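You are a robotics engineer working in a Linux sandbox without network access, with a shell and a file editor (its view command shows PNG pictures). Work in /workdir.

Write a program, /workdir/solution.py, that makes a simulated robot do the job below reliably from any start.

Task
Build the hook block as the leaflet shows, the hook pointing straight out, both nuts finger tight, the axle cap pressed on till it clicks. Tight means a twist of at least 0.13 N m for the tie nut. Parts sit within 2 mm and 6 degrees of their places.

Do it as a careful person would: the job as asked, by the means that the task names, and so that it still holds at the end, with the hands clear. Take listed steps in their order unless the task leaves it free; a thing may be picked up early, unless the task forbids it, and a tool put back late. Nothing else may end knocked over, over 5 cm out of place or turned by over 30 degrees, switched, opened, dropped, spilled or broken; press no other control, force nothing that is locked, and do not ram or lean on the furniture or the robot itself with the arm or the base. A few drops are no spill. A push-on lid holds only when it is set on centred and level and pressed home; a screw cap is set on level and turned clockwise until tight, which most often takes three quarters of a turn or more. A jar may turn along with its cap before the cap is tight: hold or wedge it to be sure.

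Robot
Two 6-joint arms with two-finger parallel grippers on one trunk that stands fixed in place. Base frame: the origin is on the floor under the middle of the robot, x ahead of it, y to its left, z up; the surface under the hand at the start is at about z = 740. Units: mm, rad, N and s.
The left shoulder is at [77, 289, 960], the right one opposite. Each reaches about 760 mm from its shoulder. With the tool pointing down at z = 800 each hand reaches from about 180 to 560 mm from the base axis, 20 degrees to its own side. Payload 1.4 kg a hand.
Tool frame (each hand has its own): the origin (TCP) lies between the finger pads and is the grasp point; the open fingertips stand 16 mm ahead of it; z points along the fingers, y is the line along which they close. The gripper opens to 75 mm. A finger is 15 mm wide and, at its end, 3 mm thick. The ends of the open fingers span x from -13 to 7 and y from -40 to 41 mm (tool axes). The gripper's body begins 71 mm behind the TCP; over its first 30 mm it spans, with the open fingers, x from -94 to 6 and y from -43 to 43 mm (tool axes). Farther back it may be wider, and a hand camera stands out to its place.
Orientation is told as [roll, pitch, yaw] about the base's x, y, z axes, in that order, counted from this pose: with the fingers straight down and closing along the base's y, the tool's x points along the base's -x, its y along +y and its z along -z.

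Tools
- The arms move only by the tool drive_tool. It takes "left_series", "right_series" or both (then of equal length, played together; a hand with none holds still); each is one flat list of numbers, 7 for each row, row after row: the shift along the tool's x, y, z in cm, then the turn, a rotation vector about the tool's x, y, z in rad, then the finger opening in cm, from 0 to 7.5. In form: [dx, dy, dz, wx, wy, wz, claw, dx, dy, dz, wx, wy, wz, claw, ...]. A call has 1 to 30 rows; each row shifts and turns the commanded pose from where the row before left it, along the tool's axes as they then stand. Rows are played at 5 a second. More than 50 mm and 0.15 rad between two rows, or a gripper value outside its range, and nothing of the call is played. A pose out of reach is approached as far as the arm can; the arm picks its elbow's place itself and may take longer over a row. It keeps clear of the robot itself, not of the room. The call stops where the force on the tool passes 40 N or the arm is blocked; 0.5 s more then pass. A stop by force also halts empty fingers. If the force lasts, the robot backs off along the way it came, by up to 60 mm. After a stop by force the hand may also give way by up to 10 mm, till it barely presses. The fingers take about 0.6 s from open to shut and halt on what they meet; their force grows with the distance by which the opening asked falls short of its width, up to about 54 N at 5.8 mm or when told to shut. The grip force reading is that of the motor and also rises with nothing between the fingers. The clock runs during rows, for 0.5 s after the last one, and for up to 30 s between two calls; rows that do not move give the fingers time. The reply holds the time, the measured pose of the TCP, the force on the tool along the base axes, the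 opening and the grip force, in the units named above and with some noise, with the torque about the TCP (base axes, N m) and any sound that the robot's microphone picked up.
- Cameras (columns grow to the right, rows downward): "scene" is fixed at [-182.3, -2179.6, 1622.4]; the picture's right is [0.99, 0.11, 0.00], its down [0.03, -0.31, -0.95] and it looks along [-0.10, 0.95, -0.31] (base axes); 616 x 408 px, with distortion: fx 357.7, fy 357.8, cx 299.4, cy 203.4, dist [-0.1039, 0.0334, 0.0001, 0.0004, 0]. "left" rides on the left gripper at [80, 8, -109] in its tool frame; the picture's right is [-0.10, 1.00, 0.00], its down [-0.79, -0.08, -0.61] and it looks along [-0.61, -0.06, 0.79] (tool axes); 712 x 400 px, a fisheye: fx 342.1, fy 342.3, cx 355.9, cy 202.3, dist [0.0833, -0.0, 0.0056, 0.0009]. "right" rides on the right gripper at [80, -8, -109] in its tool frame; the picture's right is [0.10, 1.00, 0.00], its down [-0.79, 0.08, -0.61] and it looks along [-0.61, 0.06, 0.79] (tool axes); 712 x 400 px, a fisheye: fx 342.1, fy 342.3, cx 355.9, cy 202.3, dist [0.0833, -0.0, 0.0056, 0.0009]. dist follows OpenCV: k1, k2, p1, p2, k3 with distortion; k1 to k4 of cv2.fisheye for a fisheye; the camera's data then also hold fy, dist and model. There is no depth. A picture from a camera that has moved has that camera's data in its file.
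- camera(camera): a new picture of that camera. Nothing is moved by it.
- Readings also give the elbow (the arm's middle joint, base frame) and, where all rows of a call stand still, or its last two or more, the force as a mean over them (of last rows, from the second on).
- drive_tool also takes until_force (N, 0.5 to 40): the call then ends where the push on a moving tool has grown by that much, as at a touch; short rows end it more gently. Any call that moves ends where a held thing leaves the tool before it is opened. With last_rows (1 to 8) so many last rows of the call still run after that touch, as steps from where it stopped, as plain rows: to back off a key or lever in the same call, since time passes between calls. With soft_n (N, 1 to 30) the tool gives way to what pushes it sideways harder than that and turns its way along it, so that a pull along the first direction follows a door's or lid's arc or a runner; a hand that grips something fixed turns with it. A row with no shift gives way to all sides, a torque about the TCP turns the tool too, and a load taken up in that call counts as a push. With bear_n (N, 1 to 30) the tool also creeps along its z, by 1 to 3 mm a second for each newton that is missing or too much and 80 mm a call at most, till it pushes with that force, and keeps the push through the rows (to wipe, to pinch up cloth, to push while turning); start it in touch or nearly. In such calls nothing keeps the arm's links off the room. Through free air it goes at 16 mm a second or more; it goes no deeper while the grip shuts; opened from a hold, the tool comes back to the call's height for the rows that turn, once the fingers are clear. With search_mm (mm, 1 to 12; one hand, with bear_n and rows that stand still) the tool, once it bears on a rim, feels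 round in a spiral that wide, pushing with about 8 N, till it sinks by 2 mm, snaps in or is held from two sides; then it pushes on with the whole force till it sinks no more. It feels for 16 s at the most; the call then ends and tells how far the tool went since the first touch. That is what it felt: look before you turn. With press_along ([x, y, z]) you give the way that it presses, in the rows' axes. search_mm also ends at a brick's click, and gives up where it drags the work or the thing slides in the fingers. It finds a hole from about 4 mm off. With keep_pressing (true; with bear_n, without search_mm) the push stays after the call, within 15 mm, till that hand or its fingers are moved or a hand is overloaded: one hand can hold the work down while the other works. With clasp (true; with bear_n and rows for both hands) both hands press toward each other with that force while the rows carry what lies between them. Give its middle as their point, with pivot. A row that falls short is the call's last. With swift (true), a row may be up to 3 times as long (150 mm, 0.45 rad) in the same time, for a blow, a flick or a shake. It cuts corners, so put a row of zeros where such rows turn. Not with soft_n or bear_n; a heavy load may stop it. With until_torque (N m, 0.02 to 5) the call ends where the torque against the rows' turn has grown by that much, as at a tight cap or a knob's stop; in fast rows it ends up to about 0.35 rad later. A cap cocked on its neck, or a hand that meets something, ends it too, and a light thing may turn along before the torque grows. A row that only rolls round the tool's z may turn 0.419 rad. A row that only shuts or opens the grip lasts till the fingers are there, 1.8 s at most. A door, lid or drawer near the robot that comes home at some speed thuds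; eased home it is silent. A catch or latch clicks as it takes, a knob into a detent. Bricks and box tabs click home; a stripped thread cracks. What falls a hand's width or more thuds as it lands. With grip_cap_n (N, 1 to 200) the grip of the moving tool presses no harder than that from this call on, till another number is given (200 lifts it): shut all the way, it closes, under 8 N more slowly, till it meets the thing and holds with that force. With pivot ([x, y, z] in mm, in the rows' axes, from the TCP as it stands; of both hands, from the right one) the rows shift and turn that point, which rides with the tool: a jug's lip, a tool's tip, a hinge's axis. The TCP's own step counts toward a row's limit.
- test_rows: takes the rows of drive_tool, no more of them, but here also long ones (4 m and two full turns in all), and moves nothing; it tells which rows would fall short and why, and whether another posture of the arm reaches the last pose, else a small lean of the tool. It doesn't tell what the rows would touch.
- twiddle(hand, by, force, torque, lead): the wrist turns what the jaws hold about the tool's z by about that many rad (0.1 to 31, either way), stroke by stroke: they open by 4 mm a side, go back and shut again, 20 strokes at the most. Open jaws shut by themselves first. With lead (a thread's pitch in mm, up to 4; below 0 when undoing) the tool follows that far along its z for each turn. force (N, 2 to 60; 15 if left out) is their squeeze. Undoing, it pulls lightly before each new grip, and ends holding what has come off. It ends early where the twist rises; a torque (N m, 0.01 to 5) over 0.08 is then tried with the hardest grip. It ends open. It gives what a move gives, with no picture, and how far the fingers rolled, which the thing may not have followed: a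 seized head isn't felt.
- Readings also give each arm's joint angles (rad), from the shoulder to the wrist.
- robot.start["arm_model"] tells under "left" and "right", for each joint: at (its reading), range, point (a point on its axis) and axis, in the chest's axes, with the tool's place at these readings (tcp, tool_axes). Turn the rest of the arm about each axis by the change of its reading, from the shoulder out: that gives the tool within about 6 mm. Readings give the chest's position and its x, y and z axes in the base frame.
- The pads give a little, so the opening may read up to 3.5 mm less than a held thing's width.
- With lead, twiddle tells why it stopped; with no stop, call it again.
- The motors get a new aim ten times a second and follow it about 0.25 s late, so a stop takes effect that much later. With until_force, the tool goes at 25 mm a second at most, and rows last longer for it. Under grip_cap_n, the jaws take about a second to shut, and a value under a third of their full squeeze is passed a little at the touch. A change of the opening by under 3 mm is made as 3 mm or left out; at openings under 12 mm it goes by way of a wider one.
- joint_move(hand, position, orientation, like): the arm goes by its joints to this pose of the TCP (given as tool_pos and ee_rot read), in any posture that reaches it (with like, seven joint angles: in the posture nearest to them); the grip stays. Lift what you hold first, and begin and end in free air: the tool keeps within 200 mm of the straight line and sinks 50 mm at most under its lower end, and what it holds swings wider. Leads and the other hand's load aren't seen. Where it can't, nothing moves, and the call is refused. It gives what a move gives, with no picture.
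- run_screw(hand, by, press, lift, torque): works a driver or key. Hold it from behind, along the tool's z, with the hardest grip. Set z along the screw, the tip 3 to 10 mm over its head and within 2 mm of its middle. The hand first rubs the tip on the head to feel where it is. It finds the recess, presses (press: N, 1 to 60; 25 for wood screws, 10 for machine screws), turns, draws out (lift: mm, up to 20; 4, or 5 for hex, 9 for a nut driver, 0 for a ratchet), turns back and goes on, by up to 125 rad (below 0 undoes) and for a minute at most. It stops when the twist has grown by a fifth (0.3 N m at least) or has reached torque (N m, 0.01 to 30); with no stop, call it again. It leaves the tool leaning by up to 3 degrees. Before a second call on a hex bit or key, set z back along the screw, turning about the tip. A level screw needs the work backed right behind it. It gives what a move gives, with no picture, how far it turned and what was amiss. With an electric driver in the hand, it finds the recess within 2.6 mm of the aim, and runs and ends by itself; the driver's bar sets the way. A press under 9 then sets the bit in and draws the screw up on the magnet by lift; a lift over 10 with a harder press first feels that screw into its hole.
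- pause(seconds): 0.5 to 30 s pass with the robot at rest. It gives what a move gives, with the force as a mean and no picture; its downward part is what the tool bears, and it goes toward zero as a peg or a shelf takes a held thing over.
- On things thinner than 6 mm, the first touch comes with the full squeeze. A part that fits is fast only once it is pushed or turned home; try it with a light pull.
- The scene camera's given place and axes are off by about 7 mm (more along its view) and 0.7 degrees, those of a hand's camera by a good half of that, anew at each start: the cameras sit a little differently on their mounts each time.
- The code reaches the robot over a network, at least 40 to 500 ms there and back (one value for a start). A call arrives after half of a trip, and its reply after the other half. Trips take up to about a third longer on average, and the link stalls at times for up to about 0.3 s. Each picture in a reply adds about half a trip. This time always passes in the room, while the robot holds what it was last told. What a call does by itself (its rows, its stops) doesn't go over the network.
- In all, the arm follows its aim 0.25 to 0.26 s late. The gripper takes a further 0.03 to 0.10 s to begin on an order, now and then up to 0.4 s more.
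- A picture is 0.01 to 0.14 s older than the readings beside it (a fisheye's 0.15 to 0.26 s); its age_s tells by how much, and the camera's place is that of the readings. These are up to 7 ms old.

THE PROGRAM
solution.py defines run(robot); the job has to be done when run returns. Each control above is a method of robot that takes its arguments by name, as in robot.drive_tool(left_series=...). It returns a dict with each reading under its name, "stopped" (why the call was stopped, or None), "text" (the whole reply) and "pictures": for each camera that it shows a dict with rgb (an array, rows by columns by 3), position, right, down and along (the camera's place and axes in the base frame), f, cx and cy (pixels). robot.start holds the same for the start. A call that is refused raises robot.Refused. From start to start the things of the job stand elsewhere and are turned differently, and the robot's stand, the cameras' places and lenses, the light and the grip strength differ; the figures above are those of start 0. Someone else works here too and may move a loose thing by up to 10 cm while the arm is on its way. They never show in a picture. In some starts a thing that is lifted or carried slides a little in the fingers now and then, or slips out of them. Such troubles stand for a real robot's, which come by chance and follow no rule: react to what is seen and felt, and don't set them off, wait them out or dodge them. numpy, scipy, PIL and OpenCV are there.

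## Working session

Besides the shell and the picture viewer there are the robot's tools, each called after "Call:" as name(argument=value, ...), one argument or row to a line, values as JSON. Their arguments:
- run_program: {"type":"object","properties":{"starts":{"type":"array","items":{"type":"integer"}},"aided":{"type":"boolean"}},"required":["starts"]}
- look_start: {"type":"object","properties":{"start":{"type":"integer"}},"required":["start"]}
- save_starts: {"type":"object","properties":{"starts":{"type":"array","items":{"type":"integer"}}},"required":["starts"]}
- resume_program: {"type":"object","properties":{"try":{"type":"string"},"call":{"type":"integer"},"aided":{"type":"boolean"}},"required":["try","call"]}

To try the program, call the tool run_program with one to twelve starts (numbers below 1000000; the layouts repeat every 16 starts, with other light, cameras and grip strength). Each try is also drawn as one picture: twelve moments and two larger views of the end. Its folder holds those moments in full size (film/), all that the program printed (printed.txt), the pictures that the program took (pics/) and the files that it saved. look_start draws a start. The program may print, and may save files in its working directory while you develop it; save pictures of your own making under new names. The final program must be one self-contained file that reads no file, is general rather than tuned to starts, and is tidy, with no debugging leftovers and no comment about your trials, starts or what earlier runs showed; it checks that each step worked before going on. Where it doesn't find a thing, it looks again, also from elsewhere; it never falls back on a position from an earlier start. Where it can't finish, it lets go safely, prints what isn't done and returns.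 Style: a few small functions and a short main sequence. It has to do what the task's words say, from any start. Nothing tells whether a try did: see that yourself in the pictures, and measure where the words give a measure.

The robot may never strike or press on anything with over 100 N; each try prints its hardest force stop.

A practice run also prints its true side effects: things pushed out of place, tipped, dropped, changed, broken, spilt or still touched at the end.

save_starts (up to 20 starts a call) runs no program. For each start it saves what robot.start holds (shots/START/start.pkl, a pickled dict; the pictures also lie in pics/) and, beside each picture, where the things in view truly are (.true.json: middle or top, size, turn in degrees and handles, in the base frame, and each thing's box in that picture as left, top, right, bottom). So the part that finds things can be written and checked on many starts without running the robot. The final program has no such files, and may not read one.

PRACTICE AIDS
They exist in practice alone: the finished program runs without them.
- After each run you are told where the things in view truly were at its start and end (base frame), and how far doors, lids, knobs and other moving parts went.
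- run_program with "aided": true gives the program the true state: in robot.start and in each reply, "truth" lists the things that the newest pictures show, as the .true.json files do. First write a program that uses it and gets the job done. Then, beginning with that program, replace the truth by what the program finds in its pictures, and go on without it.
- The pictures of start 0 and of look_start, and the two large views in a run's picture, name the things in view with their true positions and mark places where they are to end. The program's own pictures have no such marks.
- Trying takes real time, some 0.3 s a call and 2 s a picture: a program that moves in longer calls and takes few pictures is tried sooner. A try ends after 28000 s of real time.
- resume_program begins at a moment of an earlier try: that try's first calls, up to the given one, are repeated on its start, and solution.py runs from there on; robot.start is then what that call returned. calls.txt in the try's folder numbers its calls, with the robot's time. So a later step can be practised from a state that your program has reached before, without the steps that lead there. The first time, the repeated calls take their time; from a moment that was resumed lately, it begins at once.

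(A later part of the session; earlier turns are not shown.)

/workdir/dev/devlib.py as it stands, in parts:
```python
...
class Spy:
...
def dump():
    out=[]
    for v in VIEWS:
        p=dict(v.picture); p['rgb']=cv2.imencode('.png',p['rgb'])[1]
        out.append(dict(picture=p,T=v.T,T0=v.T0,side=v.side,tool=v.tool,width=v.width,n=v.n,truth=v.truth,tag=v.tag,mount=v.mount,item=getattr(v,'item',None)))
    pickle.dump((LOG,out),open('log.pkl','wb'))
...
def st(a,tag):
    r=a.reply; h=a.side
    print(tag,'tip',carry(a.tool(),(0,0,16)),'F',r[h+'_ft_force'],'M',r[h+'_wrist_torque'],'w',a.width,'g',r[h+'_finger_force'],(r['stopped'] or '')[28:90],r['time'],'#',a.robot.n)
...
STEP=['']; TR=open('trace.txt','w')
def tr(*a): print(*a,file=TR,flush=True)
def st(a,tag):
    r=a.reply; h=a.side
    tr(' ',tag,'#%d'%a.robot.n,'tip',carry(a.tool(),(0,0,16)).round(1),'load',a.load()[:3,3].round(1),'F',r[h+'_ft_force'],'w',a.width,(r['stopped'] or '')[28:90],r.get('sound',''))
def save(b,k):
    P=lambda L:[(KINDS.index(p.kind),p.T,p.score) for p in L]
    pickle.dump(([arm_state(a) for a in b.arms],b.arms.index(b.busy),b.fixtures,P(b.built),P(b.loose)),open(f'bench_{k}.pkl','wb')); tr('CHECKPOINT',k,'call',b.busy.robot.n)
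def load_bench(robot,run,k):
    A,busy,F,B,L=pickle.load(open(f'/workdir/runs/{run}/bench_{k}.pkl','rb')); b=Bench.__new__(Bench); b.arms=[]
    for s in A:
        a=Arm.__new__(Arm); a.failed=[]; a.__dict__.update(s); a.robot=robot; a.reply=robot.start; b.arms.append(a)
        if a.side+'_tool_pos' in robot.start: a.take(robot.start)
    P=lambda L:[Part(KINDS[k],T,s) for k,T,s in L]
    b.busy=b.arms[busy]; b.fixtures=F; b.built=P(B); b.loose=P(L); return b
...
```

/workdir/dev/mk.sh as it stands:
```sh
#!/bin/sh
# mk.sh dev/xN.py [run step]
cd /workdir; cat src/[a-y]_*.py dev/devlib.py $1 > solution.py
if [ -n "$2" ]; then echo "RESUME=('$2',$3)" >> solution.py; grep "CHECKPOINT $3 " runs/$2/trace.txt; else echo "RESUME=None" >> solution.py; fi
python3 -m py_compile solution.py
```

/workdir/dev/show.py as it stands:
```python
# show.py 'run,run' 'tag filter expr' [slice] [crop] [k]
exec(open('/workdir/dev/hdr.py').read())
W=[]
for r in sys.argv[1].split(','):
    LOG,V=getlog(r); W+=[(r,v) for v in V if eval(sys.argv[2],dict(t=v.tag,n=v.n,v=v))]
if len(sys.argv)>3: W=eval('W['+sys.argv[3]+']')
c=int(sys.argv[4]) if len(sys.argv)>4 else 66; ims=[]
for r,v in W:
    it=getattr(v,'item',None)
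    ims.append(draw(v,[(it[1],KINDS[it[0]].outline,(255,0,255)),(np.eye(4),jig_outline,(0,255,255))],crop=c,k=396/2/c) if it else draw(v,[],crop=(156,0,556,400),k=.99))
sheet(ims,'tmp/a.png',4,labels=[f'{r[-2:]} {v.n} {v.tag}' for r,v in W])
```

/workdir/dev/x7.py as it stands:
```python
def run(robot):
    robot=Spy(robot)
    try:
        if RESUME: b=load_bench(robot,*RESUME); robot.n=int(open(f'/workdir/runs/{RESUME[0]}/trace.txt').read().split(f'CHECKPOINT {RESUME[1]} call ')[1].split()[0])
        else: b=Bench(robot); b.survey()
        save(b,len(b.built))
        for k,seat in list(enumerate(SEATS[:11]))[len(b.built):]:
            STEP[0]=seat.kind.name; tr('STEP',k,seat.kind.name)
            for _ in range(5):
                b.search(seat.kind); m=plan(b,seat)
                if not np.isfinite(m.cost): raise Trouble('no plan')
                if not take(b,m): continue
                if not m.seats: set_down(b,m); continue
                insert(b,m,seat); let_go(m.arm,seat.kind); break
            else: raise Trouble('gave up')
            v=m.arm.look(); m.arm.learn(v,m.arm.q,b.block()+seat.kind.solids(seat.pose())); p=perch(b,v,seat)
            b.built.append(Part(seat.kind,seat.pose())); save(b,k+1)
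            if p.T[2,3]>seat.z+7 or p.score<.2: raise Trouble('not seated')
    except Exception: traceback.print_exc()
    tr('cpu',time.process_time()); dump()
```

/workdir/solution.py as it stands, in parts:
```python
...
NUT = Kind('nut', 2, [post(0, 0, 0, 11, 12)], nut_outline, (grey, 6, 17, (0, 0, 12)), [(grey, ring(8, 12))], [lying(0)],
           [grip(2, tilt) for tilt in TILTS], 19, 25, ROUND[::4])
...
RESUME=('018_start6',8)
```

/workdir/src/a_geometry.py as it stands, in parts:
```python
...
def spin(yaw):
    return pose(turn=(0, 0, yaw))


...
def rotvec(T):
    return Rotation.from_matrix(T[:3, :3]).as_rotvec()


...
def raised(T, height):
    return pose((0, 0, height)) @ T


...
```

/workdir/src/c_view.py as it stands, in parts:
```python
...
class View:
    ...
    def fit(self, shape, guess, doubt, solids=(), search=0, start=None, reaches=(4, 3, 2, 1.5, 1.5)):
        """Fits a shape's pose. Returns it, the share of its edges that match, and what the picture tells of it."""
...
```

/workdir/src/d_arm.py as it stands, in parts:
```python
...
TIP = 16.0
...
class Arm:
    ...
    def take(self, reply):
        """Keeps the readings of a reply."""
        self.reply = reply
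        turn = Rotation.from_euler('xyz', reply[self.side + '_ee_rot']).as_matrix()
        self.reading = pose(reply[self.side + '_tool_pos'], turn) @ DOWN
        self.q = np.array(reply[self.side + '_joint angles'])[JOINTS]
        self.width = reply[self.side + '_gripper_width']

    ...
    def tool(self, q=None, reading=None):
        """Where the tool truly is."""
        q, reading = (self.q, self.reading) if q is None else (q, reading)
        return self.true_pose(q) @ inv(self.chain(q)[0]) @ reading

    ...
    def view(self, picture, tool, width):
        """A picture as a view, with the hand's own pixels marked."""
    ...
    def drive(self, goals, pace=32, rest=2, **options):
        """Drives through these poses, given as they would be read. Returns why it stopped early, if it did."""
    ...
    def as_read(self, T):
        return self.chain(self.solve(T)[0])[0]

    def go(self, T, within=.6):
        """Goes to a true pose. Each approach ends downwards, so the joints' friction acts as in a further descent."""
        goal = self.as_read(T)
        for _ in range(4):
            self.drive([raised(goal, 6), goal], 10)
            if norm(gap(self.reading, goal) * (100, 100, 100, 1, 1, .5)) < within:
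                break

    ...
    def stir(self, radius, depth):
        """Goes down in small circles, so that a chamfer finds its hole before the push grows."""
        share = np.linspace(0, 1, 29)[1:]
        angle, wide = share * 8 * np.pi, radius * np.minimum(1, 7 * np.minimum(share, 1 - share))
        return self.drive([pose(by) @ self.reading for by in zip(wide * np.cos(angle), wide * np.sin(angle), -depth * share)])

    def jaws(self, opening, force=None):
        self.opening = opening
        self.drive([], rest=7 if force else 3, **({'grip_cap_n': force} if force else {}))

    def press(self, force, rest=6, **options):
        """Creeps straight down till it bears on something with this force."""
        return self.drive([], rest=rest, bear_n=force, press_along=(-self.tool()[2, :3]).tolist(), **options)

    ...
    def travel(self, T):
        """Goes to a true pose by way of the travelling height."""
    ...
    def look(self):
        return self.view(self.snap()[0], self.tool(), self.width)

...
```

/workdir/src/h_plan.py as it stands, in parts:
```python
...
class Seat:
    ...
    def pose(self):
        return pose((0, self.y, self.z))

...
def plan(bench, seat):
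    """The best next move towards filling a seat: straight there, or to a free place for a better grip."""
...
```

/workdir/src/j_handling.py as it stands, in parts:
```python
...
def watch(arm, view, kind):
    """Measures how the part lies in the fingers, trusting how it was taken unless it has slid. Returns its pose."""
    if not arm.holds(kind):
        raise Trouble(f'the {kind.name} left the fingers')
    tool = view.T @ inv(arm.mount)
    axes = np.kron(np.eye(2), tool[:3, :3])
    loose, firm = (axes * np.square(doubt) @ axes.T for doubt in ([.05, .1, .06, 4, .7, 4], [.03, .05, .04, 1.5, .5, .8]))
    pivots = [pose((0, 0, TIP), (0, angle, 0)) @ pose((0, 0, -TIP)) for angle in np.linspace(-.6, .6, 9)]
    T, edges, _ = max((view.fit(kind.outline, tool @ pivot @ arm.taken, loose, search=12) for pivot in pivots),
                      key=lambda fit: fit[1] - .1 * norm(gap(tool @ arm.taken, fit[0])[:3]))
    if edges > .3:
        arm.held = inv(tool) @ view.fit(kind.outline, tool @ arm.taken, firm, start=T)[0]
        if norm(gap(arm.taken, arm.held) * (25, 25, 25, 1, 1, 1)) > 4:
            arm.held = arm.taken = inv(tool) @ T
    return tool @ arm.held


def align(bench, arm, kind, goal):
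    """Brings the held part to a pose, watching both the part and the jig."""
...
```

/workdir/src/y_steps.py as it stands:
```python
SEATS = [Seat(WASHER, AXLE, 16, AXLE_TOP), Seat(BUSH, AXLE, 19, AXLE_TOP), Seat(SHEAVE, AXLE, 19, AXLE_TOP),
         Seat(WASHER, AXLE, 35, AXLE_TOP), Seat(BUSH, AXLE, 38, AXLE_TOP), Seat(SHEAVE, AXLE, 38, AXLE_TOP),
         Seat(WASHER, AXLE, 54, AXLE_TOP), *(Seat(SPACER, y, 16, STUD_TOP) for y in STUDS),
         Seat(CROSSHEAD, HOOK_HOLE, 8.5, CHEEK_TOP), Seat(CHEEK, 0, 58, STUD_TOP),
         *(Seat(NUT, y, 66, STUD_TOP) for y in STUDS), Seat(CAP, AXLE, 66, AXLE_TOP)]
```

View /workdir/tmp/a.png

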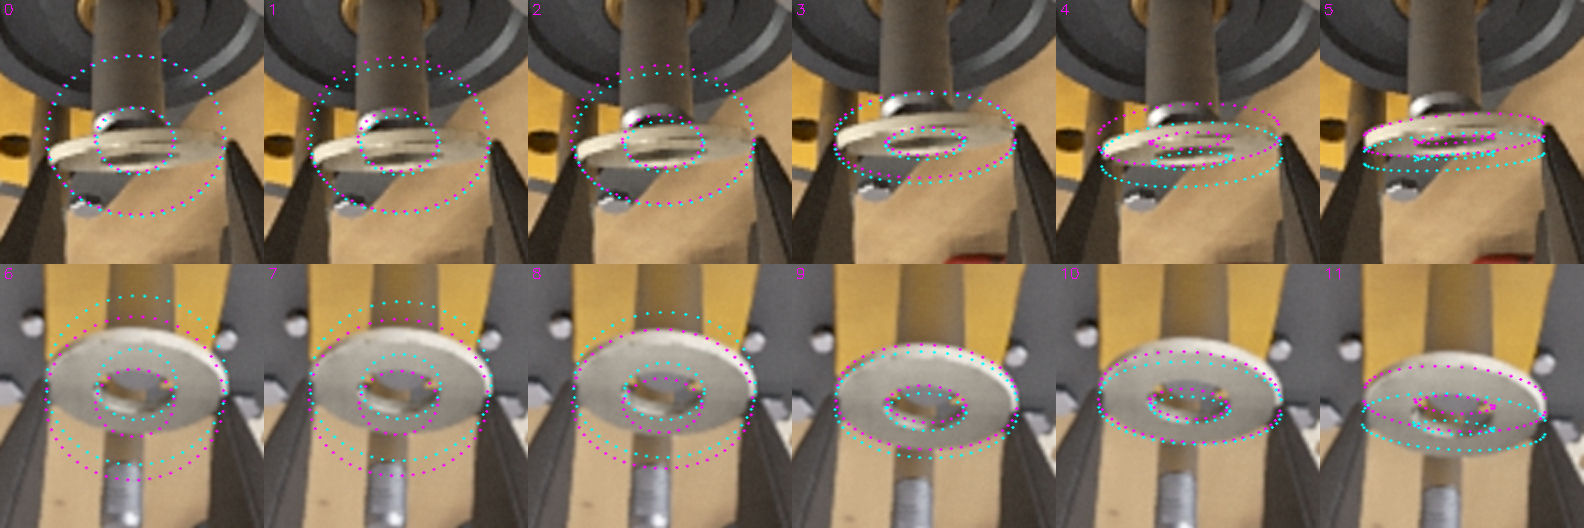

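```bash
cd /workdir; python3 - <<'E'
s=open('src/j_handling.py').read()
a=s.index("    pivots = [pose((0, 0, TIP)"); b=s.index("    return tool @ arm.held\n")
s=s[:a]+'''    pivots = [pose((0, 0, TIP), (0, angle, 0)) @ pose((0, 0, -TIP)) for angle in np.linspace(-.6, .6, 11)]
    slid = max((view.fit(kind.outline, tool @ pivot @ arm.taken, loose, search=20) for pivot in pivots), key=lambda fit: fit[1])
    stayed = view.fit(kind.outline, tool @ arm.taken, firm, search=5)
    if slid[1] > max(.35, stayed[1] + .08):
        arm.held = arm.taken = inv(tool) @ slid[0]
    elif stayed[1] > .3:
        arm.held = inv(tool) @ stayed[0]
'''+s[b:]
open('src/j_handling.py','w').write(s)
E
RUNS=$(ls runs/01[689]*/log.pkl | cut -d/ -f2 | paste -sd,); python3 dev/t_watch.py $RUNS "1"
```

```text
016_start0 w58:-2.8,1/1 w62:-2.0,1/1 w64:-1.6,0/1 w66:-1.8,1/2 b92:-0.5,0/1 b97:-0.9,1/1 b99:-0.9,0/1 b101:-0.5,1/0 s127:0.9,2/2 s131:0.8,0/0 w216:1.1,0/0 w220:0.6,0/0 w222:0.0,1/0 w228:0.4,5/3 w230:-0.1,5/5 w232:-0.2,6/6 w234:0.2,3/3 w236:-0.2,0/0 w238:0.1,0/0 b264:-1.4,1/0 b269:-1.3,1/0 b271:-1.7,1/0 b273:-1.4,1/1 b275:-1.1,1/0 b277:-1.6,1/0
018_start0 w51:-2.2,3/2 w56:0.1,0/1 w61:0.3,1/2 w66:-0.1,2/2 b86:-0.4,1/1 b91:-0.8,1/0 b96:-0.7,0/1 b101:-0.7,1/0 s119:1.9,1/1 s124:-0.2,0/0 s129:0.7,0/0 s131:0.2,0/0 w151:2.0,0/0 w156:1.1,3/3 w160:0.9,2/2 w166:1.0,26/26 w171:1.1,26/26 w176:1.3,25/25 w181:1.2,25/24
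018_start12 w51:-0.4,2/2 w54:0.4,7/8 w59:1.2,7/7 w64:0.4,7/7 w69:0.9,10/10 w74:0.8,10/9 w79:1.0,9/9 w84:0.1,9/8 w89:0.1,8/8 b107:-3.6,0/1 b112:-2.8,1/1 b117:-3.2,1/0 s134:1.4,7/7 s137:0.0,0/0 s142:0.0,0/0 w162:-0.8,1/0 w165:-0.5,1/1 b181:-0.8,1/1 b184:-1.3,0/0 b189:-1.3,1/0 b194:-1.6,1/1 b199:-1.3,1/0 b204:-1.5,1/0
018_start6 w52:-0.7,0/0 w57:-0.2,1/0 b76:-5.0,1/1 b81:-1.3,1/1 b86:-1.3,2/0 b91:-1.3,2/0 s109:0.5,5/5 s114:0.2,1/0 s119:-0.2,0/0 s124:0.3,0/0 w143:-1.5,1/0 w148:-0.9,0/0 w153:-1.0,1/1 w158:-0.7,2/1 b177:-1.8,1/0 b182:-0.9,1/1 b187:-1.0,1/0 b192:-0.9,1/0 b197:-1.5,1/0 b202:-0.6,1/1 s220:1.5,9/9 s225:-0.3,5/5 s230:-0.1,6/5 s235:-0.2,2/2 s240:-0.4,1/0 s242:0.4,0/0 w261:-1.5,1/1 w264:0.2,0/0 w269:0.2,0/0 w274:0.1,1/1 w279:0.7,1/0 w282:0.2,1/1 s300:-2.3,0/0 s304:-2.0,0/0
019_start6 s320:-0.7,1/1 s325:-0.7,0/0 s330:-0.4,1/0 s335:-0.1,1/0 s338:-0.2,1/0 c357:0.9,1/1 c362:0.6,1/1 c367:0.7,2/1 c372:0.9,2/1 c377:0.3,2/1 c380:0.2,2/2 c382:0.4,2/2 c387:0.2,2/1 c390:-0.2,2/2 c392:0.3,2/2 c397:0.2,2/1 c400:-0.2,2/2
spacer 7 depth -0.91 +- 0.81 lateral rms 0.79 tilt err 0.5 cpu 0.07
washer 47 depth -0.02 +- 1.03 lateral rms 1.10 tilt err 0.5 cpu 0.06
bush 33 depth -1.42 +- 0.95 lateral rms 1.23 tilt err 0.7 cpu 0.06
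sheave 19 depth 0.40 +- 0.63 lateral rms 0.83 tilt err 0.3 cpu 0.09
crosshead 12 depth 0.35 +- 0.36 lateral rms 0.83 tilt err 0.4 cpu 0.11
```

```bash
cd /workdir; sh dev/mk.sh dev/x7.py 019_start6 9; grep -E "studded" tmp/truth_all.txt | head -20 | cut -c1-150
```

```text
CHECKPOINT 9 call 342
    studded cheek [415.0, -129.0, 786.0] [188.0, 54.0, 75.0] -90.0 0 [748.0, 823.0]
    studded cheek [365.0, -29.0, 786.0] [188.0, 54.0, 75.0] -90.0 0 [748.0, 823.0]
    studded cheek [415.0, -129.0, 786.0] [188.0, 54.0, 75.0] -90.0 0 [748.0, 823.0]
    studded cheek [515.0, -79.0, 786.0] [188.0, 54.0, 75.0] -90.0 0 [748.0, 823.0]
    studded cheek [465.0, -79.0, 786.0] [188.0, 54.0, 75.0] -90.0 0 [748.0, 823.0]
    studded cheek [415.0, -29.0, 786.0] [188.0, 54.0, 75.0] -90.0 0 [748.0, 823.0]
    studded cheek [365.0, -79.0, 786.0] [188.0, 54.0, 75.0] -90.0 0 [748.0, 823.0]
    studded cheek [415.0, -29.0, 786.0] [188.0, 54.0, 75.0] -90.0 0 [748.0, 823.0]
    studded cheek [465.0, -79.0, 786.0] [188.0, 54.0, 75.0] -90.0 0 [748.0, 823.0]
    studded cheek [415.0, -129.0, 786.0] [188.0, 54.0, 75.0] -90.0 0 [748.0, 823.0]
    studded cheek [365.0, -79.0, 786.0] [188.0, 54.0, 75.0] -90.0 0 [748.0, 823.0]
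    studded cheek [415.0, -129.0, 786.0] [188.0, 54.0, 75.0] -90.0 0 [748.0, 823.0]
    studded cheek [415.0, -79.0, 786.0] [188.0, 54.0, 75.0] -90.0 0 [748.0, 823.0]
    studded cheek [465.0, -29.0, 786.0] [188.0, 54.0, 75.0] -90.0 0 [748.0, 823.0]
    studded cheek [465.0, -79.0, 786.0] [188.0, 54.0, 75.0] -90.0 0 [748.0, 823.0]
    studded cheek [365.0, -179.0, 786.0] [188.0, 54.0, 75.0] -90.0 0 [748.0, 823.0]
```

Call:
resume_program(
  try="019_start6",
  call=342,
  aided=true,
)

```text
start 6: the program ran to its end; ended at 690 s after 64 calls; force stops 0; side effects: none; picture: runs/020_start6/film.png
truly, at the start (base frame, mm): sheave washer middle [354.0, 355.0, 741.0], turned -52.0 degrees; rope sheave middle [219.0, 190.0, 748.0], turned 85.0 degrees; sheave washer middle [445.0, 22.0, 741.0], turned -22.0 degrees; sheave bush middle [554.0, 96.0, 748.0], turned 113.0 degrees; rope sheave middle [332.0, 253.0, 748.0], turned -88.0 degrees; sheave washer middle [293.0, 100.0, 741.0], turned -78.0 degrees; spacer tube middle [308.0, 176.0, 761.0], turned -110.0 degrees; spacer tube middle [321.0, -257.0, 761.0], turned -145.0 degrees; crosshead with hook middle [488.0, -104.0, 759.0], turned 130.0 degrees; drilled cheek middle [465.0, -381.0, 760.0], turned -105.0 degrees; tie nut middle [467.0, -209.0, 746.0], turned 55.0 degrees; tie nut middle [269.0, -114.0, 746.0], turned 6.0 degrees; axle cap middle [221.0, -263.0, 746.0], turned 93.0 degrees; studded cheek middle [365.0, -79.0, 786.0], turned -90.0 degrees; long washer rest middle [450.0, 190.0, 748.0], turned -90.0 degrees; hook rest middle [350.0, -340.0, 748.0], turned -90.0 degrees
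truly, at the end (base frame, mm): rope sheave middle [364.0, -55.0, 786.0], turned 164.0 degrees; sheave washer middle [365.0, -55.0, 795.0], turned -99.0 degrees; rope sheave middle [365.0, -55.0, 767.0], turned -28.0 degrees; spacer tube middle [365.0, -1.0, 777.0], turned -34.0 degrees; spacer tube middle [365.0, -109.0, 777.0], turned -9.0 degrees; crosshead with hook middle [364.0, -188.0, 777.0], turned -90.0 degrees; drilled cheek middle [365.0, -79.0, 802.0], turned -90.0 degrees; tie nut middle [467.0, -209.0, 746.0], turned 55.0 degrees; tie nut middle [269.0, -114.0, 746.0], turned 6.0 degrees; axle cap middle [221.0, -263.0, 746.0], turned 93.0 degrees; studded cheek middle [365.0, -79.0, 786.0], turned -90.0 degrees; hook rest middle [350.0, -340.0, 748.0], turned -90.0 degrees; long washer rest middle [450.0, 190.0, 748.0], turned -90.0 degrees; leaflet middle [686.0, -157.0, 873.0], turned -85.0 degrees; cheek rest middle [465.0, -381.0, 748.0], turned -105.0 degrees
Traceback (most recent call last):
  File "solution.py", line 1277, in run
    if p.T[2,3]>seat.z+7 or p.score<.2: raise Trouble('not seated')
                                        ^^^^^^^^^^^^^^^^^^^^^^^^^^^
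<run_path>.Trouble: not seated
```

```bash
cd /workdir; cut -c1-190 runs/020_start6/trace.txt; python3 dev/show.py 020_start6 '"cheek" in t or "run" in t' -8: 199
```

```text
CHECKPOINT 9 call 342
STEP 9 crosshead
 plan right 1.3 at [151. -62.   1.] tilts 0.25 0.00 goal [  0. -69.   8.] seats
  locate True [149.9 -62.7   1. ] true-est [-0.1  0.7  0.6] tilt 14/14
  locate True [148.9 -61.3   1.1] true-est [ 0.8 -0.6  0.2] tilt 14/14
  jaws0 #353 tip [141.7 -50.   23.9] load [145.1 -56.9   3.5] F [2.0, -0.1, 1.0] w 31.9  
  shift[ 0  0 30] #354 tip [140.4 -49.4  47.5] load [147.4 -60.7  24.6] F [0.3, 0.8, -7.1] w 31.9  
  watch #357 jig 0.80 [-0.2  0.2 -0.2] at [ -0.5 -64.4  40.3] lean [-0.1 -2.3] held [-8.6 -0.3 41.3] [-1.1 -0.3 -0.1] true-est [ 1.4  0.5 -0.7] tilt 2/2
  watch #360 jig 0.74 [ 1.1  0.2 -0.7] at [  2.  -68.5  19.5] lean [-0.1 -0.2] held [-8.6 -0.2 41.2] [-1.1 -0.2 -0.1] true-est [ 1.   0.6 -0.3] tilt 0/0
  watch #365 jig 0.74 [ 0.  -0.2 -0.1] at [  0.7 -68.6  20.1] lean [-0.1  0.3] held [-8.5 -0.2 41.4] [-1.1 -0.2  0. ] true-est [ 0.1  0.4 -0.4] tilt 1/0
  watch #370 jig 0.74 [ 0.1  0.4 -0.1] at [ -0.3 -68.6  19.7] lean [-0.1 -0.2] held [-8.5 -0.2 41.3] [-1.1 -0.2 -0. ] true-est [ 0.1  0.7 -0.6] tilt 0/0
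  stir2 #371 tip [ -0.4 -77.5  39.6] load [ -0.1 -69.4  14.1] F [-3.0, -0.7, -6.6] w 31.9  
  shift[ 0  0 -4] #372 tip [ -0.6 -77.7  36. ] load [ -0.3 -69.6  10.6] F [0.6, 0.1, -4.1] w 31.9  
  watch #373  at [ -0.3 -69.5  10.6] lean [-0.4 -0. ] held [-8.6 -0.2 41.3] [-1.1 -0.2 -0. ] true-est [ 0.2  0.5 -0.6] tilt 1/0
  shift[ 0.   0.  -2.1] #374 tip [ -0.1 -78.   34.4] load [  0.2 -69.8   9. ] F [-1.8, -0.9, -1.9] w 31.9  
  jaws46.0 #375 tip [ -0.  -77.8  33.9] load [  0.3 -69.5   8.5] F [1.4, 0.9, 0.1] w 45.8  
  shift[ 0  0 50] #376 tip [ -1.2 -80.4  85.5] load [ -1.  -72.5  59.9] F [-0.2, 0.0, -2.7] w 45.8  
  perch 0.52 [0.  0.  0.4] true-est [0.8 0.  0.5] tilt 0/0
CHECKPOINT 10 call 377
STEP 10 drilled cheek
 plan right 0.6 at [  99. -302.   16.] tilts 0.00 0.00 goal [ 0.  0. 58.] seats
  locate True [  99.5 -303.6   16.1] true-est [ 0.4  1.5 -0.1] tilt 0/1
  locate True [  99.4 -303.4   16.2] true-est [ 0.6  1.4 -0.2] tilt 0/1
  jaws0 #387 tip [  98.7 -305.4   17. ] load [ 101.  -297.4   -8.4] F [-0.7, -0.6, 1.9] w 53.6  
  shift[ 0  0 30] #388 tip [  98.1 -302.7   41.5] load [  98.7 -300.6   40.8] F [0.6, 0.4, -7.2] w 53.6  
  watch #390 jig 0.74 [-0.2 -0.1  0. ] at [ -1.    1.5 101.3] lean [ 0.3 -0.3] held [-1.8 -0.1 16.8] [ 0.3 -0.1  0.1] true-est [-0.1  1.5 -0.3] tilt 1/0
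  watch #395 jig 0.82 [ 0.  -0.1 -0.2] at [ 1.1 -0.2 87.1] lean [-0.  -0.1] held [-1.6 -0.1 16.7] [ 0.6 -0.1 -0.1] true-est [-0.1  1.2 -0.1] tilt 0/0
  watch #399 jig 0.80 [ 0.2 -0.   0.1] at [ 0.4  0.2 87. ] lean [-0.2 -0.1] held [-1.5 -0.1 16.5] [ 0.6 -0.1 -0.2] true-est [-0.4  0.8 -1. ] tilt 0/0
  stir2 #400 tip [ 0.2 -2.3 80.5] load [ 0.3 -0.8 80. ] F [-3.4, -2.0, -5.8] w 53.6  
  shift[ 0  0 -4] #401 tip [ 0.1 -2.5 77.6] load [ 0.2 -1.  77.1] F [-0.2, 0.5, -4.5] w 53.6  
  watch #402  at [ 0.2 -1.1 77.1] lean [0.1 0.1] held [-1.4 -0.1 16.5] [ 0.7 -0.1 -0.2] true-est [-0.2  2.  -1.1] tilt 0/0
  shift[  0.    0.  -19.1] #403 tip [ 0.4 -2.7 59.2] load [ 0.4 -1.2 58.7] F [2.0, 2.4, -0.3] w 53.6  
  jaws68.0 #404 tip [ 0.2 -2.2 59. ] load [ 0.3 -0.8 58.5] F [-0.7, 0.0, -0.1] w 67.6  
  shift[ 0  0 50] #405 tip [  1.5  -3.7 108.1] load [  1.5  -2.2 107.5] F [0.0, 0.7, -1.5] w 67.6  
  perch 0.08 [ 0.4 -0.  -0.1] true-est [0. 0. 0.] tilt 0/0
CHECKPOINT 11 call 406
cpu 3.72241328
```

View /workdir/tmp/a.png

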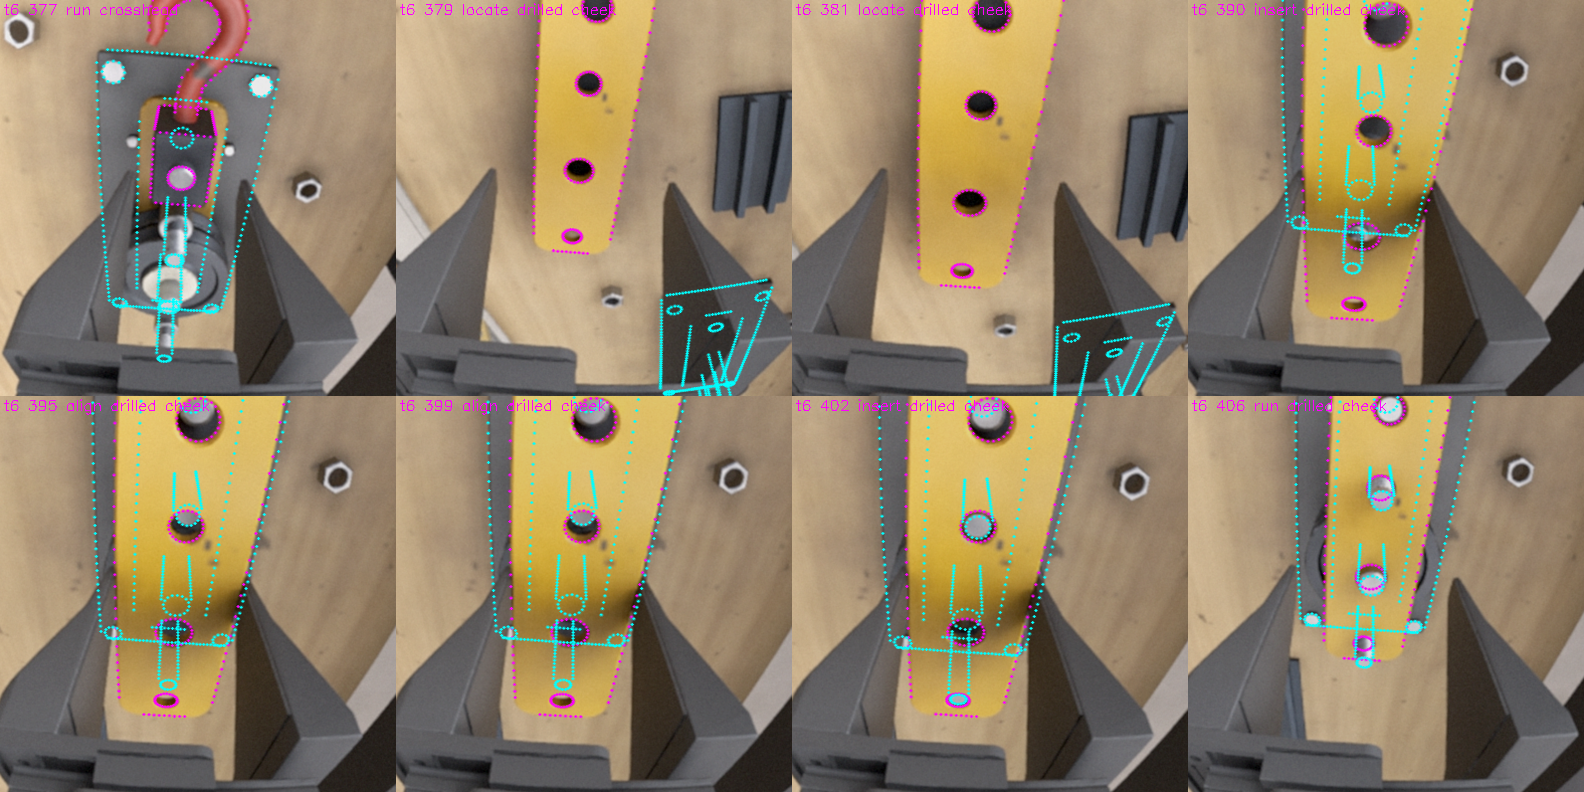

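```bash
cd /workdir; cat > dev/x9.py <<'E'
def run(robot):
    robot=Spy(robot)
    try:
        b=load_bench(robot,*RESUME); robot.n=int(open(f'/workdir/runs/{RESUME[0]}/trace.txt').read().split(f'CHECKPOINT {RESUME[1]} call ')[1].split()[0])
        seat=SEATS[11]; STEP[0]='nut'; kind=NUT
        m=plan(b,seat); a=m.arm; assert take(b,m)
        entry = raised(m.goal, seat.mouth - m.goal[2, 3])
        a.travel(raised(entry, 20) @ inv(a.held)); watch(a, a.look(), kind)
        a.go(raised(entry, 4) @ inv(a.held))
        align(b, a, kind, raised(entry, 3.5))
        save(b,20)
        a.stir(1.5,6); watch(a,a.look(),kind)
        a.press(4); watch(a,a.look(),kind); save(b,21)
        for by in 3,6,12,31:
            a.take(robot.twiddle(hand=a.side,by=by,force=15,torque=.25,lead=1.75)); st(a,'twiddle'); tr(a.reply['text'][-900:]); tr({k:v for k,v in a.reply.items() if not k.startswith(('left_','right_','chest','truth','text','pict'))})
            v=a.look(); tr([t for t in robot.truth if 'nut' in t['name']])
    except Exception: traceback.print_exc()
    tr('cpu',time.process_time()); dump()
E
sh dev/mk.sh dev/x9.py 020_start6 11
```

```text
CHECKPOINT 11 call 406
```

Call:
resume_program(
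  try="020_start6",
  call=406,
  aided=true,
)

```text
start 6: the program ran to its end; ended at 781 s after 28 calls; force stops 0; side effects: none; picture: runs/021_start6/film.png
truly, at the start (base frame, mm): sheave washer middle [354.0, 355.0, 741.0], turned -52.0 degrees; rope sheave middle [219.0, 190.0, 748.0], turned 85.0 degrees; sheave washer middle [445.0, 22.0, 741.0], turned -22.0 degrees; sheave bush middle [554.0, 96.0, 748.0], turned 113.0 degrees; rope sheave middle [332.0, 253.0, 748.0], turned -88.0 degrees; sheave washer middle [293.0, 100.0, 741.0], turned -78.0 degrees; spacer tube middle [308.0, 176.0, 761.0], turned -110.0 degrees; spacer tube middle [321.0, -257.0, 761.0], turned -145.0 degrees; crosshead with hook middle [488.0, -104.0, 759.0], turned 130.0 degrees; drilled cheek middle [465.0, -381.0, 760.0], turned -105.0 degrees; tie nut middle [467.0, -209.0, 746.0], turned 55.0 degrees; tie nut middle [269.0, -114.0, 746.0], turned 6.0 degrees; axle cap middle [221.0, -263.0, 746.0], turned 93.0 degrees; studded cheek middle [365.0, -79.0, 786.0], turned -90.0 degrees; long washer rest middle [450.0, 190.0, 748.0], turned -90.0 degrees; hook rest middle [350.0, -340.0, 748.0], turned -90.0 degrees
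truly, at the end (base frame, mm): rope sheave middle [364.0, -55.0, 786.0], turned 164.0 degrees; sheave washer middle [365.0, -55.0, 795.0], turned -99.0 degrees; rope sheave middle [365.0, -55.0, 767.0], turned -28.0 degrees; spacer tube middle [365.0, -1.0, 777.0], turned -34.0 degrees; spacer tube middle [365.0, -109.0, 777.0], turned -9.0 degrees; crosshead with hook middle [364.0, -188.0, 777.0], turned -90.0 degrees; drilled cheek middle [365.0, -79.0, 802.0], turned -90.0 degrees; tie nut middle [365.0, -109.0, 822.0], turned -113.0 degrees; tie nut middle [269.0, -114.0, 746.0], turned 6.0 degrees; axle cap middle [221.0, -263.0, 746.0], turned 93.0 degrees; studded cheek middle [365.0, -79.0, 786.0], turned -90.0 degrees; hook rest middle [350.0, -340.0, 748.0], turned -90.0 degrees; cheek rest middle [465.0, -381.0, 748.0], turned -105.0 degrees; leaflet middle [686.0, -157.0, 873.0], turned -85.0 degrees; long washer rest middle [450.0, 190.0, 748.0], turned -90.0 degrees
```

```bash
cd /workdir; cut -c1-700 runs/021_start6/trace.txt; python3 dev/show.py 021_start6 '1' -12: 70
```

```text
 plan right 2.2 at [ 101. -129.   -0.] tilts 0.00 0.00 goal [  0. -30.  76.] seats
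  locate True [ 101.1 -130.4   -0.3] true-est [0.9 0.4 0.3] tilt 0/0
  locate True [ 101.  -130.4   -0.3] true-est [1.  0.4 0.3] tilt 0/0
  jaws0 #414 tip [ 101.1 -133.1    0.5] load [ 101.2 -131.7    0. ] F [0.4, 0.3, 0.4] w 18.6  
  shift[ 0  0 30] #415 tip [ 101.  -132.6   28.4] load [ 101.1 -129.9   27.5] F [0.7, 0.9, -2.0] w 18.6  
  watch #418 jig 0.81 [-0.3  0.5  0. ] at [  1.1 -29.3 105.6] lean [-0.6  0.2] held [-2.5 -0.  16.9] [ 0.1 -0.   0. ] true-est [ 1.  -1.7  1.4] tilt 0/1
  watch #422 jig 0.71 [ 0.6 -0.6  0.4] at [  0.3 -30.5  87. ] lean [-0.2 -0.1] held [-2.5 -0.1 16.9] [ 0.1 -0.1  0. ] true-est [-0.3 -0.5 -0. ] tilt 0/0
CHECKPOINT 20 call 422
  stir1.5 #423 tip [ -1.5 -28.1  81.1] load [ -0.4 -30.3  80.2] F [0.9, -0.2, -0.4] w 18.6  
  watch #424  at [ -0.3 -30.3  80.2] lean [-0.3 -0.1] held [-2.5 -0.1 16.9] [ 0.1 -0.1  0. ] true-est [ 0.3  0.3 -0.2] tilt 0/0
  press4 #425 tip [ -1.9 -27.6  76.9] load [ -0.7 -29.8  76. ] F [4.9, 2.4, 5.3] w 18.6  
  watch #426  at [ -0.8 -29.7  76. ] lean [-0.4 -0.2] held [-2.4 -0.1 16.9] [ 0.3 -0.1  0. ] true-est [ 0.8 -0.3  0. ] tilt 0/0
CHECKPOINT 21 call 426
  twiddle #427 tip [  0.3 -31.2  76.7] load [  0.1 -33.6  75.8] F [-1.1, 0.3, -0.3] w 21.2 strokes 
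time: 748.3
left_tool_pos: [196.5, 471.9, 966.7]
left_ee_rot: [0.075, 0.044, 0.009]
left_ft_force: [0.0, 0.5, 0.5]
left_wrist_torque: [-0.02, -0.02, 0.01]
left_gripper_width: 33.9
left_finger_force: 0.0
left_joint angles: [-0.707, -0.099, 0.0, 1.983, 1.243, 1.655, -0.7]
left_elbow: [55.0, 295.9, 1223.0]
right_tool_pos: [365.1, -108.1, 834.3]
right_ee_rot: [-0.009, 0.026, -1.611]
right_ft_force: [-1.1, 0.3, -0.3]
right_wrist_torque: [-0.02, -0.04, -0.05]
right_gripper_width: 21.2
right_finger_force: 13.6
right_joint angles: [0.442, 0.391, 0.0, 1.965, 0.782, 1.545, 2.053]
right_elbow: [168.9, -249.0, 1204.1]
chest position: [0.1, -0.0, 960.1]
chest axes: [[1.0, 0.0, 0.0], [0.0, 1.0, 0.0], [0.0, 0.0, 1.0]]
fingers rolled: 0.052
strokes: 3
stopped: the arm has no room for the strokes
{'stopped': 'the arm has no room for the strokes', 'time': 748.3, 'fingers rolled': 0.052, 'strokes': 3}
[{'name': 'tie nut', 'centre': [365.0, -109.0, 822.0], 'size': [19.0, 22.0, 12.0], 'yaw': -92.0, 'tilt': 0, 'foot_top_z': [816.0, 828.0]}, {'name': 'tie nut', 'centre': [269.0, -114.0, 746.0], 'size': [19.0, 22.0, 12.0], 'yaw': 6.0, 'tilt': 0, 'foot_top_z': [740.0, 752.0]}]
  twiddle #429 tip [  0.7 -47.6  71.1] load [  0.4 -50.   70.2] F [1.4, 0.2, -0.4] w 0.0  
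time: 776.9
left_tool_pos: [196.4, 471.9, 966.7]
left_ee_rot: [0.073, 0.044, 0.009]
left_ft_force: [-1.0, -0.1, -0.5]
left_mean force: [0.04, 0.13, -0.05]
left_wrist_torque: [0.0, 0.01, -0.01]
left_gripper_width: 33.9
left_finger_force: 0.0
left_joint angles: [-0.707, -0.099, 0.0, 1.983, 1.243, 1.655, -0.7]
left_elbow: [55.0, 295.9, 1223.0]
right_tool_pos: [365.5, -123.9, 828.4]
right_ee_rot: [-0.01, -0.015, -1.635]
right_ft_force: [1.4, 0.2, -0.4]
right_mean force: [1.45, 0.57, -0.07]
right_wrist_torque: [-0.06, 0.01, -0.04]
right_gripper_width: 0.0
right_finger_force: 40.8
right_joint angles: [0.417, 0.393, 0.0, 1.983, 0.784, 1.581, 2.053]
right_elbow: [171.2, -251.1, 1203.9]
chest position: [0.1, -0.0, 960.1]
chest axes: [[1.0, 0.0, 0.0], [0.0, 1.0, 0.0], [0.0, 0.0, 1.0]]
fingers rolled: 0.017
strokes: 1
stopped: the grip shut on nothing
{'stopped': 'the grip shut on nothing', 'time': 776.9, 'fingers rolled': 0.017, 'strokes': 1}
[{'name': 'tie nut', 'centre': [365.0, -109.0, 822.0], 'size': [19.0, 22.0, 12.0], 'yaw': -113.0, 'tilt': 0, 'foot_top_z': [816.0, 828.0]}, {'name': 'tie nut', 'centre': [269.0, -114.0, 746.0], 'size': [19.0, 22.0, 12.0], 'yaw': 6.0, 'tilt': 0, 'foot_top_z': [740.0, 752.0]}]
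  twiddle #431 tip [  0.7 -47.6  71.1] load [  0.4 -50.   70.2] F [0.8, 0.9, -0.4] w 0.0 nothing 
time: 779.0
left_tool_pos: [196.4, 471.9, 966.7]
left_ee_rot: [0.073, 0.044, 0.009]
left_ft_force: [0.1, -0.9, 0.4]
left_mean force: [0.17, -0.02, -0.04]
left_wrist_torque: [-0.03, 0.01, 0.01]
left_gripper_width: 33.9
left_finger_force: 0.1
left_joint angles: [-0.707, -0.099, 0.0, 1.983, 1.243, 1.655, -0.7]
left_elbow: [55.0, 295.9, 1223.0]
right_tool_pos: [365.5, -123.9, 828.4]
right_ee_rot: [-0.01, -0.015, -1.635]
right_ft_force: [0.8, 0.9, -0.4]
right_mean force: [1.52, 0.57, -0.12]
right_wrist_torque: [0.01, 0.0, -0.01]
right_gripper_width: 0.0
right_finger_force: 41.3
right_joint angles: [0.417, 0.393, 0.0, 1.983, 0.784, 1.581, 2.053]
right_elbow: [171.2, -251.1, 1203.9]
chest position: [0.1, -0.0, 960.1]
chest axes: [[1.0, 0.0, 0.0], [0.0, 1.0, 0.0], [0.0, 0.0, 1.0]]
fingers rolled: 0.0
strokes: 0
stopped: the jaws are shut, and hold nothing
{'stopped': 'the jaws are shut, and hold nothing', 'time': 779.0, 'fingers rolled': 0.0, 'strokes': 0}
[{'name': 'tie nut', 'centre': [365.0, -109.0, 822.0], 'size': [19.0, 22.0, 12.0], 'yaw': -113.0, 'tilt': 0, 'foot_top_z': [816.0, 828.0]}, {'name': 'tie nut', 'centre': [269.0, -114.0, 746.0], 'size': [19.0, 22.0, 12.0], 'yaw': 6.0, 'tilt': 0, 'foot_top_z': [740.0, 752.0]}]
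  twiddle #433 tip [  0.6 -47.7  71.1] load [  0.3 -50.1  70.2] F [0.7, 0.5, 0.2] w 0.0 nothing 
time: 781.2
left_tool_pos: [196.4, 471.9, 966.7]
left_ee_rot: [0.073, 0.044, 0.007]
left_ft_force: [-0.6, 0.8, -0.9]
left_mean force: [0.13, -0.27, -0.18]
left_wrist_torque: [-0.02, -0.02, 0.01]
left_gripper_width: 33.9
left_finger_force: 0.1
left_joint angles: [-0.707, -0.099, 0.0, 1.983, 1.243, 1.655, -0.7]
left_elbow: [55.0, 295.9, 1223.0]
right_tool_pos: [365.4, -124.0, 828.4]
right_ee_rot: [-0.01, -0.015, -1.635]
right_ft_force: [0.7, 0.5, 0.2]
right_mean force: [1.03, 0.56, -0.2]
right_wrist_torque: [-0.04, -0.04, -0.01]
right_gripper_width: 0.0
right_finger_force: 40.8
right_joint angles: [0.417, 0.393, 0.0, 1.983, 0.784, 1.581, 2.053]
right_elbow: [171.2, -251.1, 1203.9]
chest position: [0.1, -0.0, 960.1]
chest axes: [[1.0, 0.0, 0.0], [0.0, 1.0, 0.0], [0.0, 0.0, 1.0]]
fingers rolled: 0.0
strokes: 0
stopped: the jaws are shut, and hold nothing
{'stopped': 'the jaws are shut, and hold nothing', 'time': 781.2, 'fingers rolled': 0.0, 'strokes': 0}
[{'name': 'tie nut', 'centre': [365.0, -109.0, 822.0], 'size': [19.0, 22.0, 12.0], 'yaw': -113.0, 'tilt': 0, 'foot_top_z': [816.0, 828.0]}, {'name': 'tie nut', 'centre': [269.0, -114.0, 746.0], 'size': [19.0, 22.0, 12.0], 'yaw': 6.0, 'tilt': 0, 'foot_top_z': [740.0, 752.0]}]
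cpu 1.860161299
```

View /workdir/tmp/a.png

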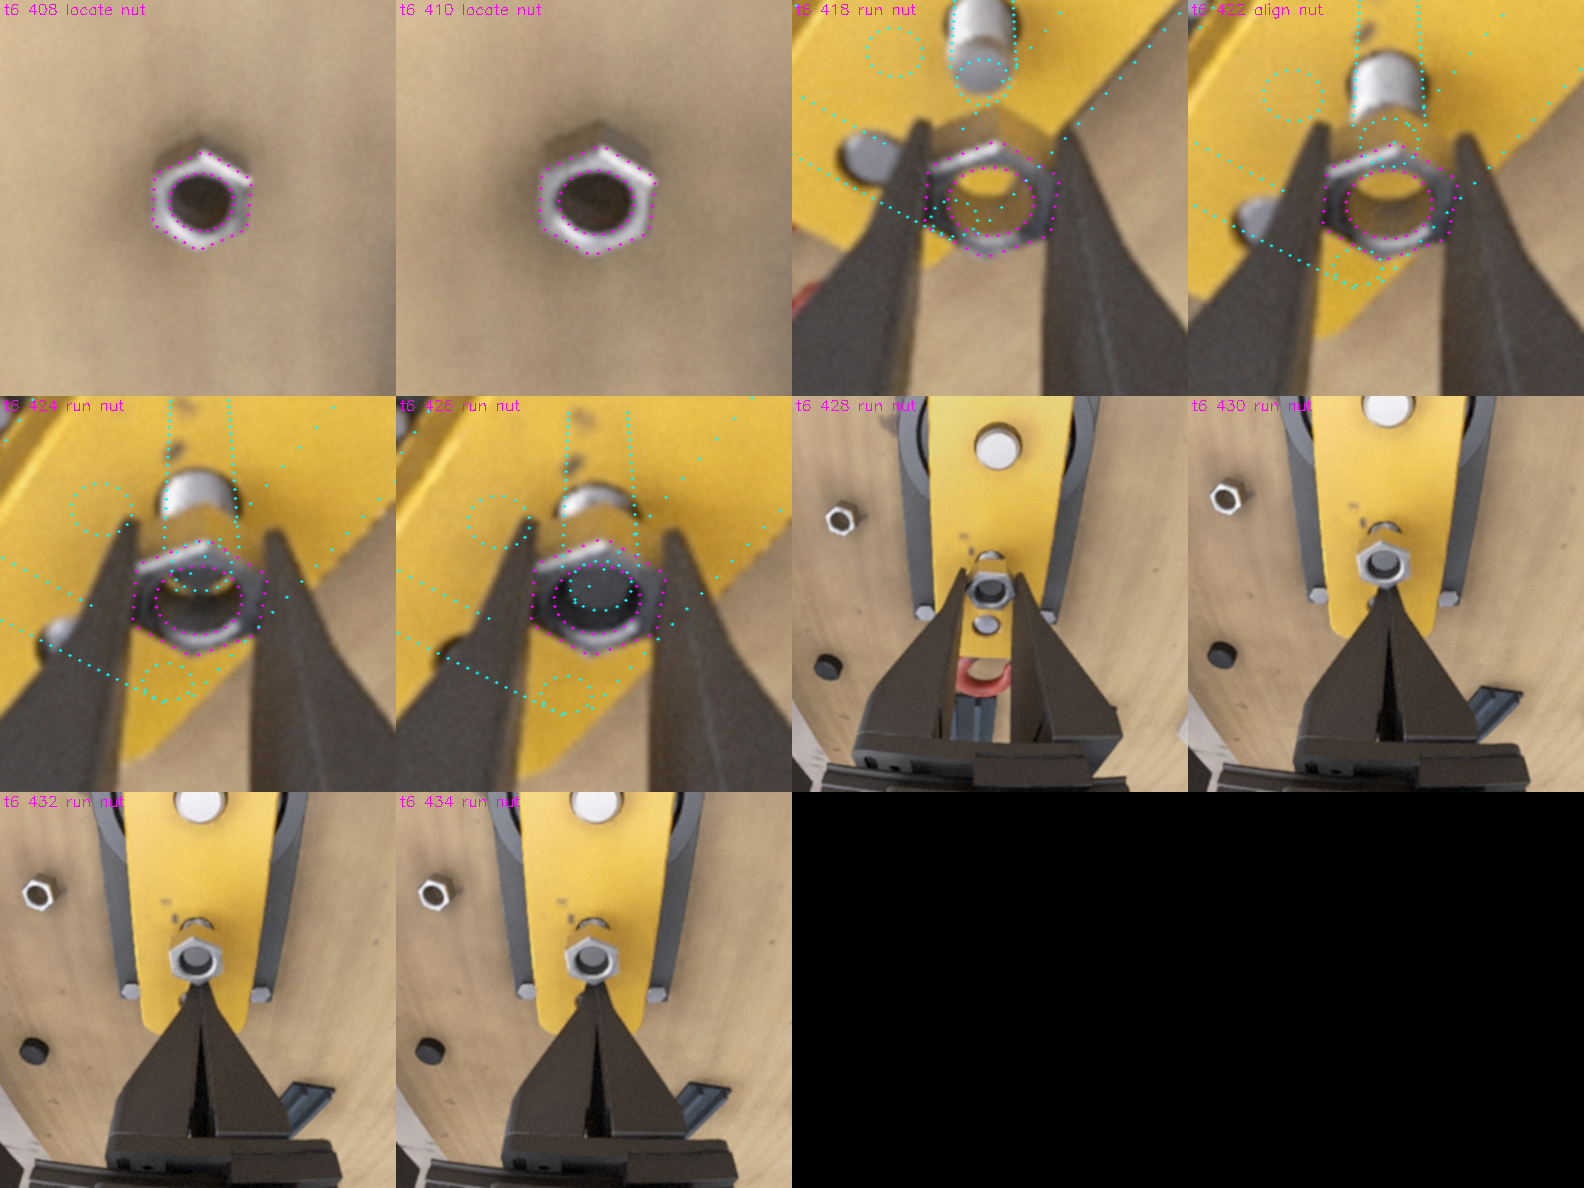

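```bash
cd /workdir; cat > dev/x9.py <<'E'
def run(robot):
    robot=Spy(robot)
    try:
        b=load_bench(robot,*RESUME); robot.n=int(open(f'/workdir/runs/{RESUME[0]}/trace.txt').read().split(f'CHECKPOINT {RESUME[1]} call ')[1].split()[0])
        seat=SEATS[11]; STEP[0]='nut'; kind=NUT; a=b.busy; tr(a.q,a.range)
        def arc(T,angle,drop):
            return [a.as_read(raised(seat.pose(),-drop*s)@spin(-angle*s)@inv(seat.pose())@T) for s in np.linspace(0,1,9)]
        def rel(P): return [pose(a.reading[:3,3]-P[0][:3,3])@p for p in P[1:]]
        tq=lambda:tr('   M',a.reply[a.side+'_wrist_torque'],'q6 %.2f'%a.q[5],'g',a.reply[a.side+'_finger_force'],[(t['centre'],t['yaw'],t['tilt']) for t in robot.truth if 'nut' in t['name'] and t['centre'][2]>790])
        start=a.tool(); z=76; sweep=2*np.pi/3
        for k in range(22):
            a.drive(rel(arc(a.tool(),sweep,.6)),28,until_torque=.3); st(a,'turn'); v=a.look(); tq()
            if a.reply['stopped']: tr(a.reply['text'][-300:])
            T=watch(a,v,kind); z=T[2,3]
            a.jaws(36)
            now=a.tool(); goal=raised(start,z-76)
            ang=(-rotvec(now@inv(goal))[2])
            a.drive(arc(goal,ang,0)[::-1][1:]); st(a,'back')
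            a.jaws(0,30)
            if k==0: a.press(3)
            if z<67.5 and k<21: save(b,22); break
    except Exception: traceback.print_exc()
    tr('cpu',time.process_time()); dump()
E
sh dev/mk.sh dev/x9.py 021_start6 21
```

```text
CHECKPOINT 21 call 426
```

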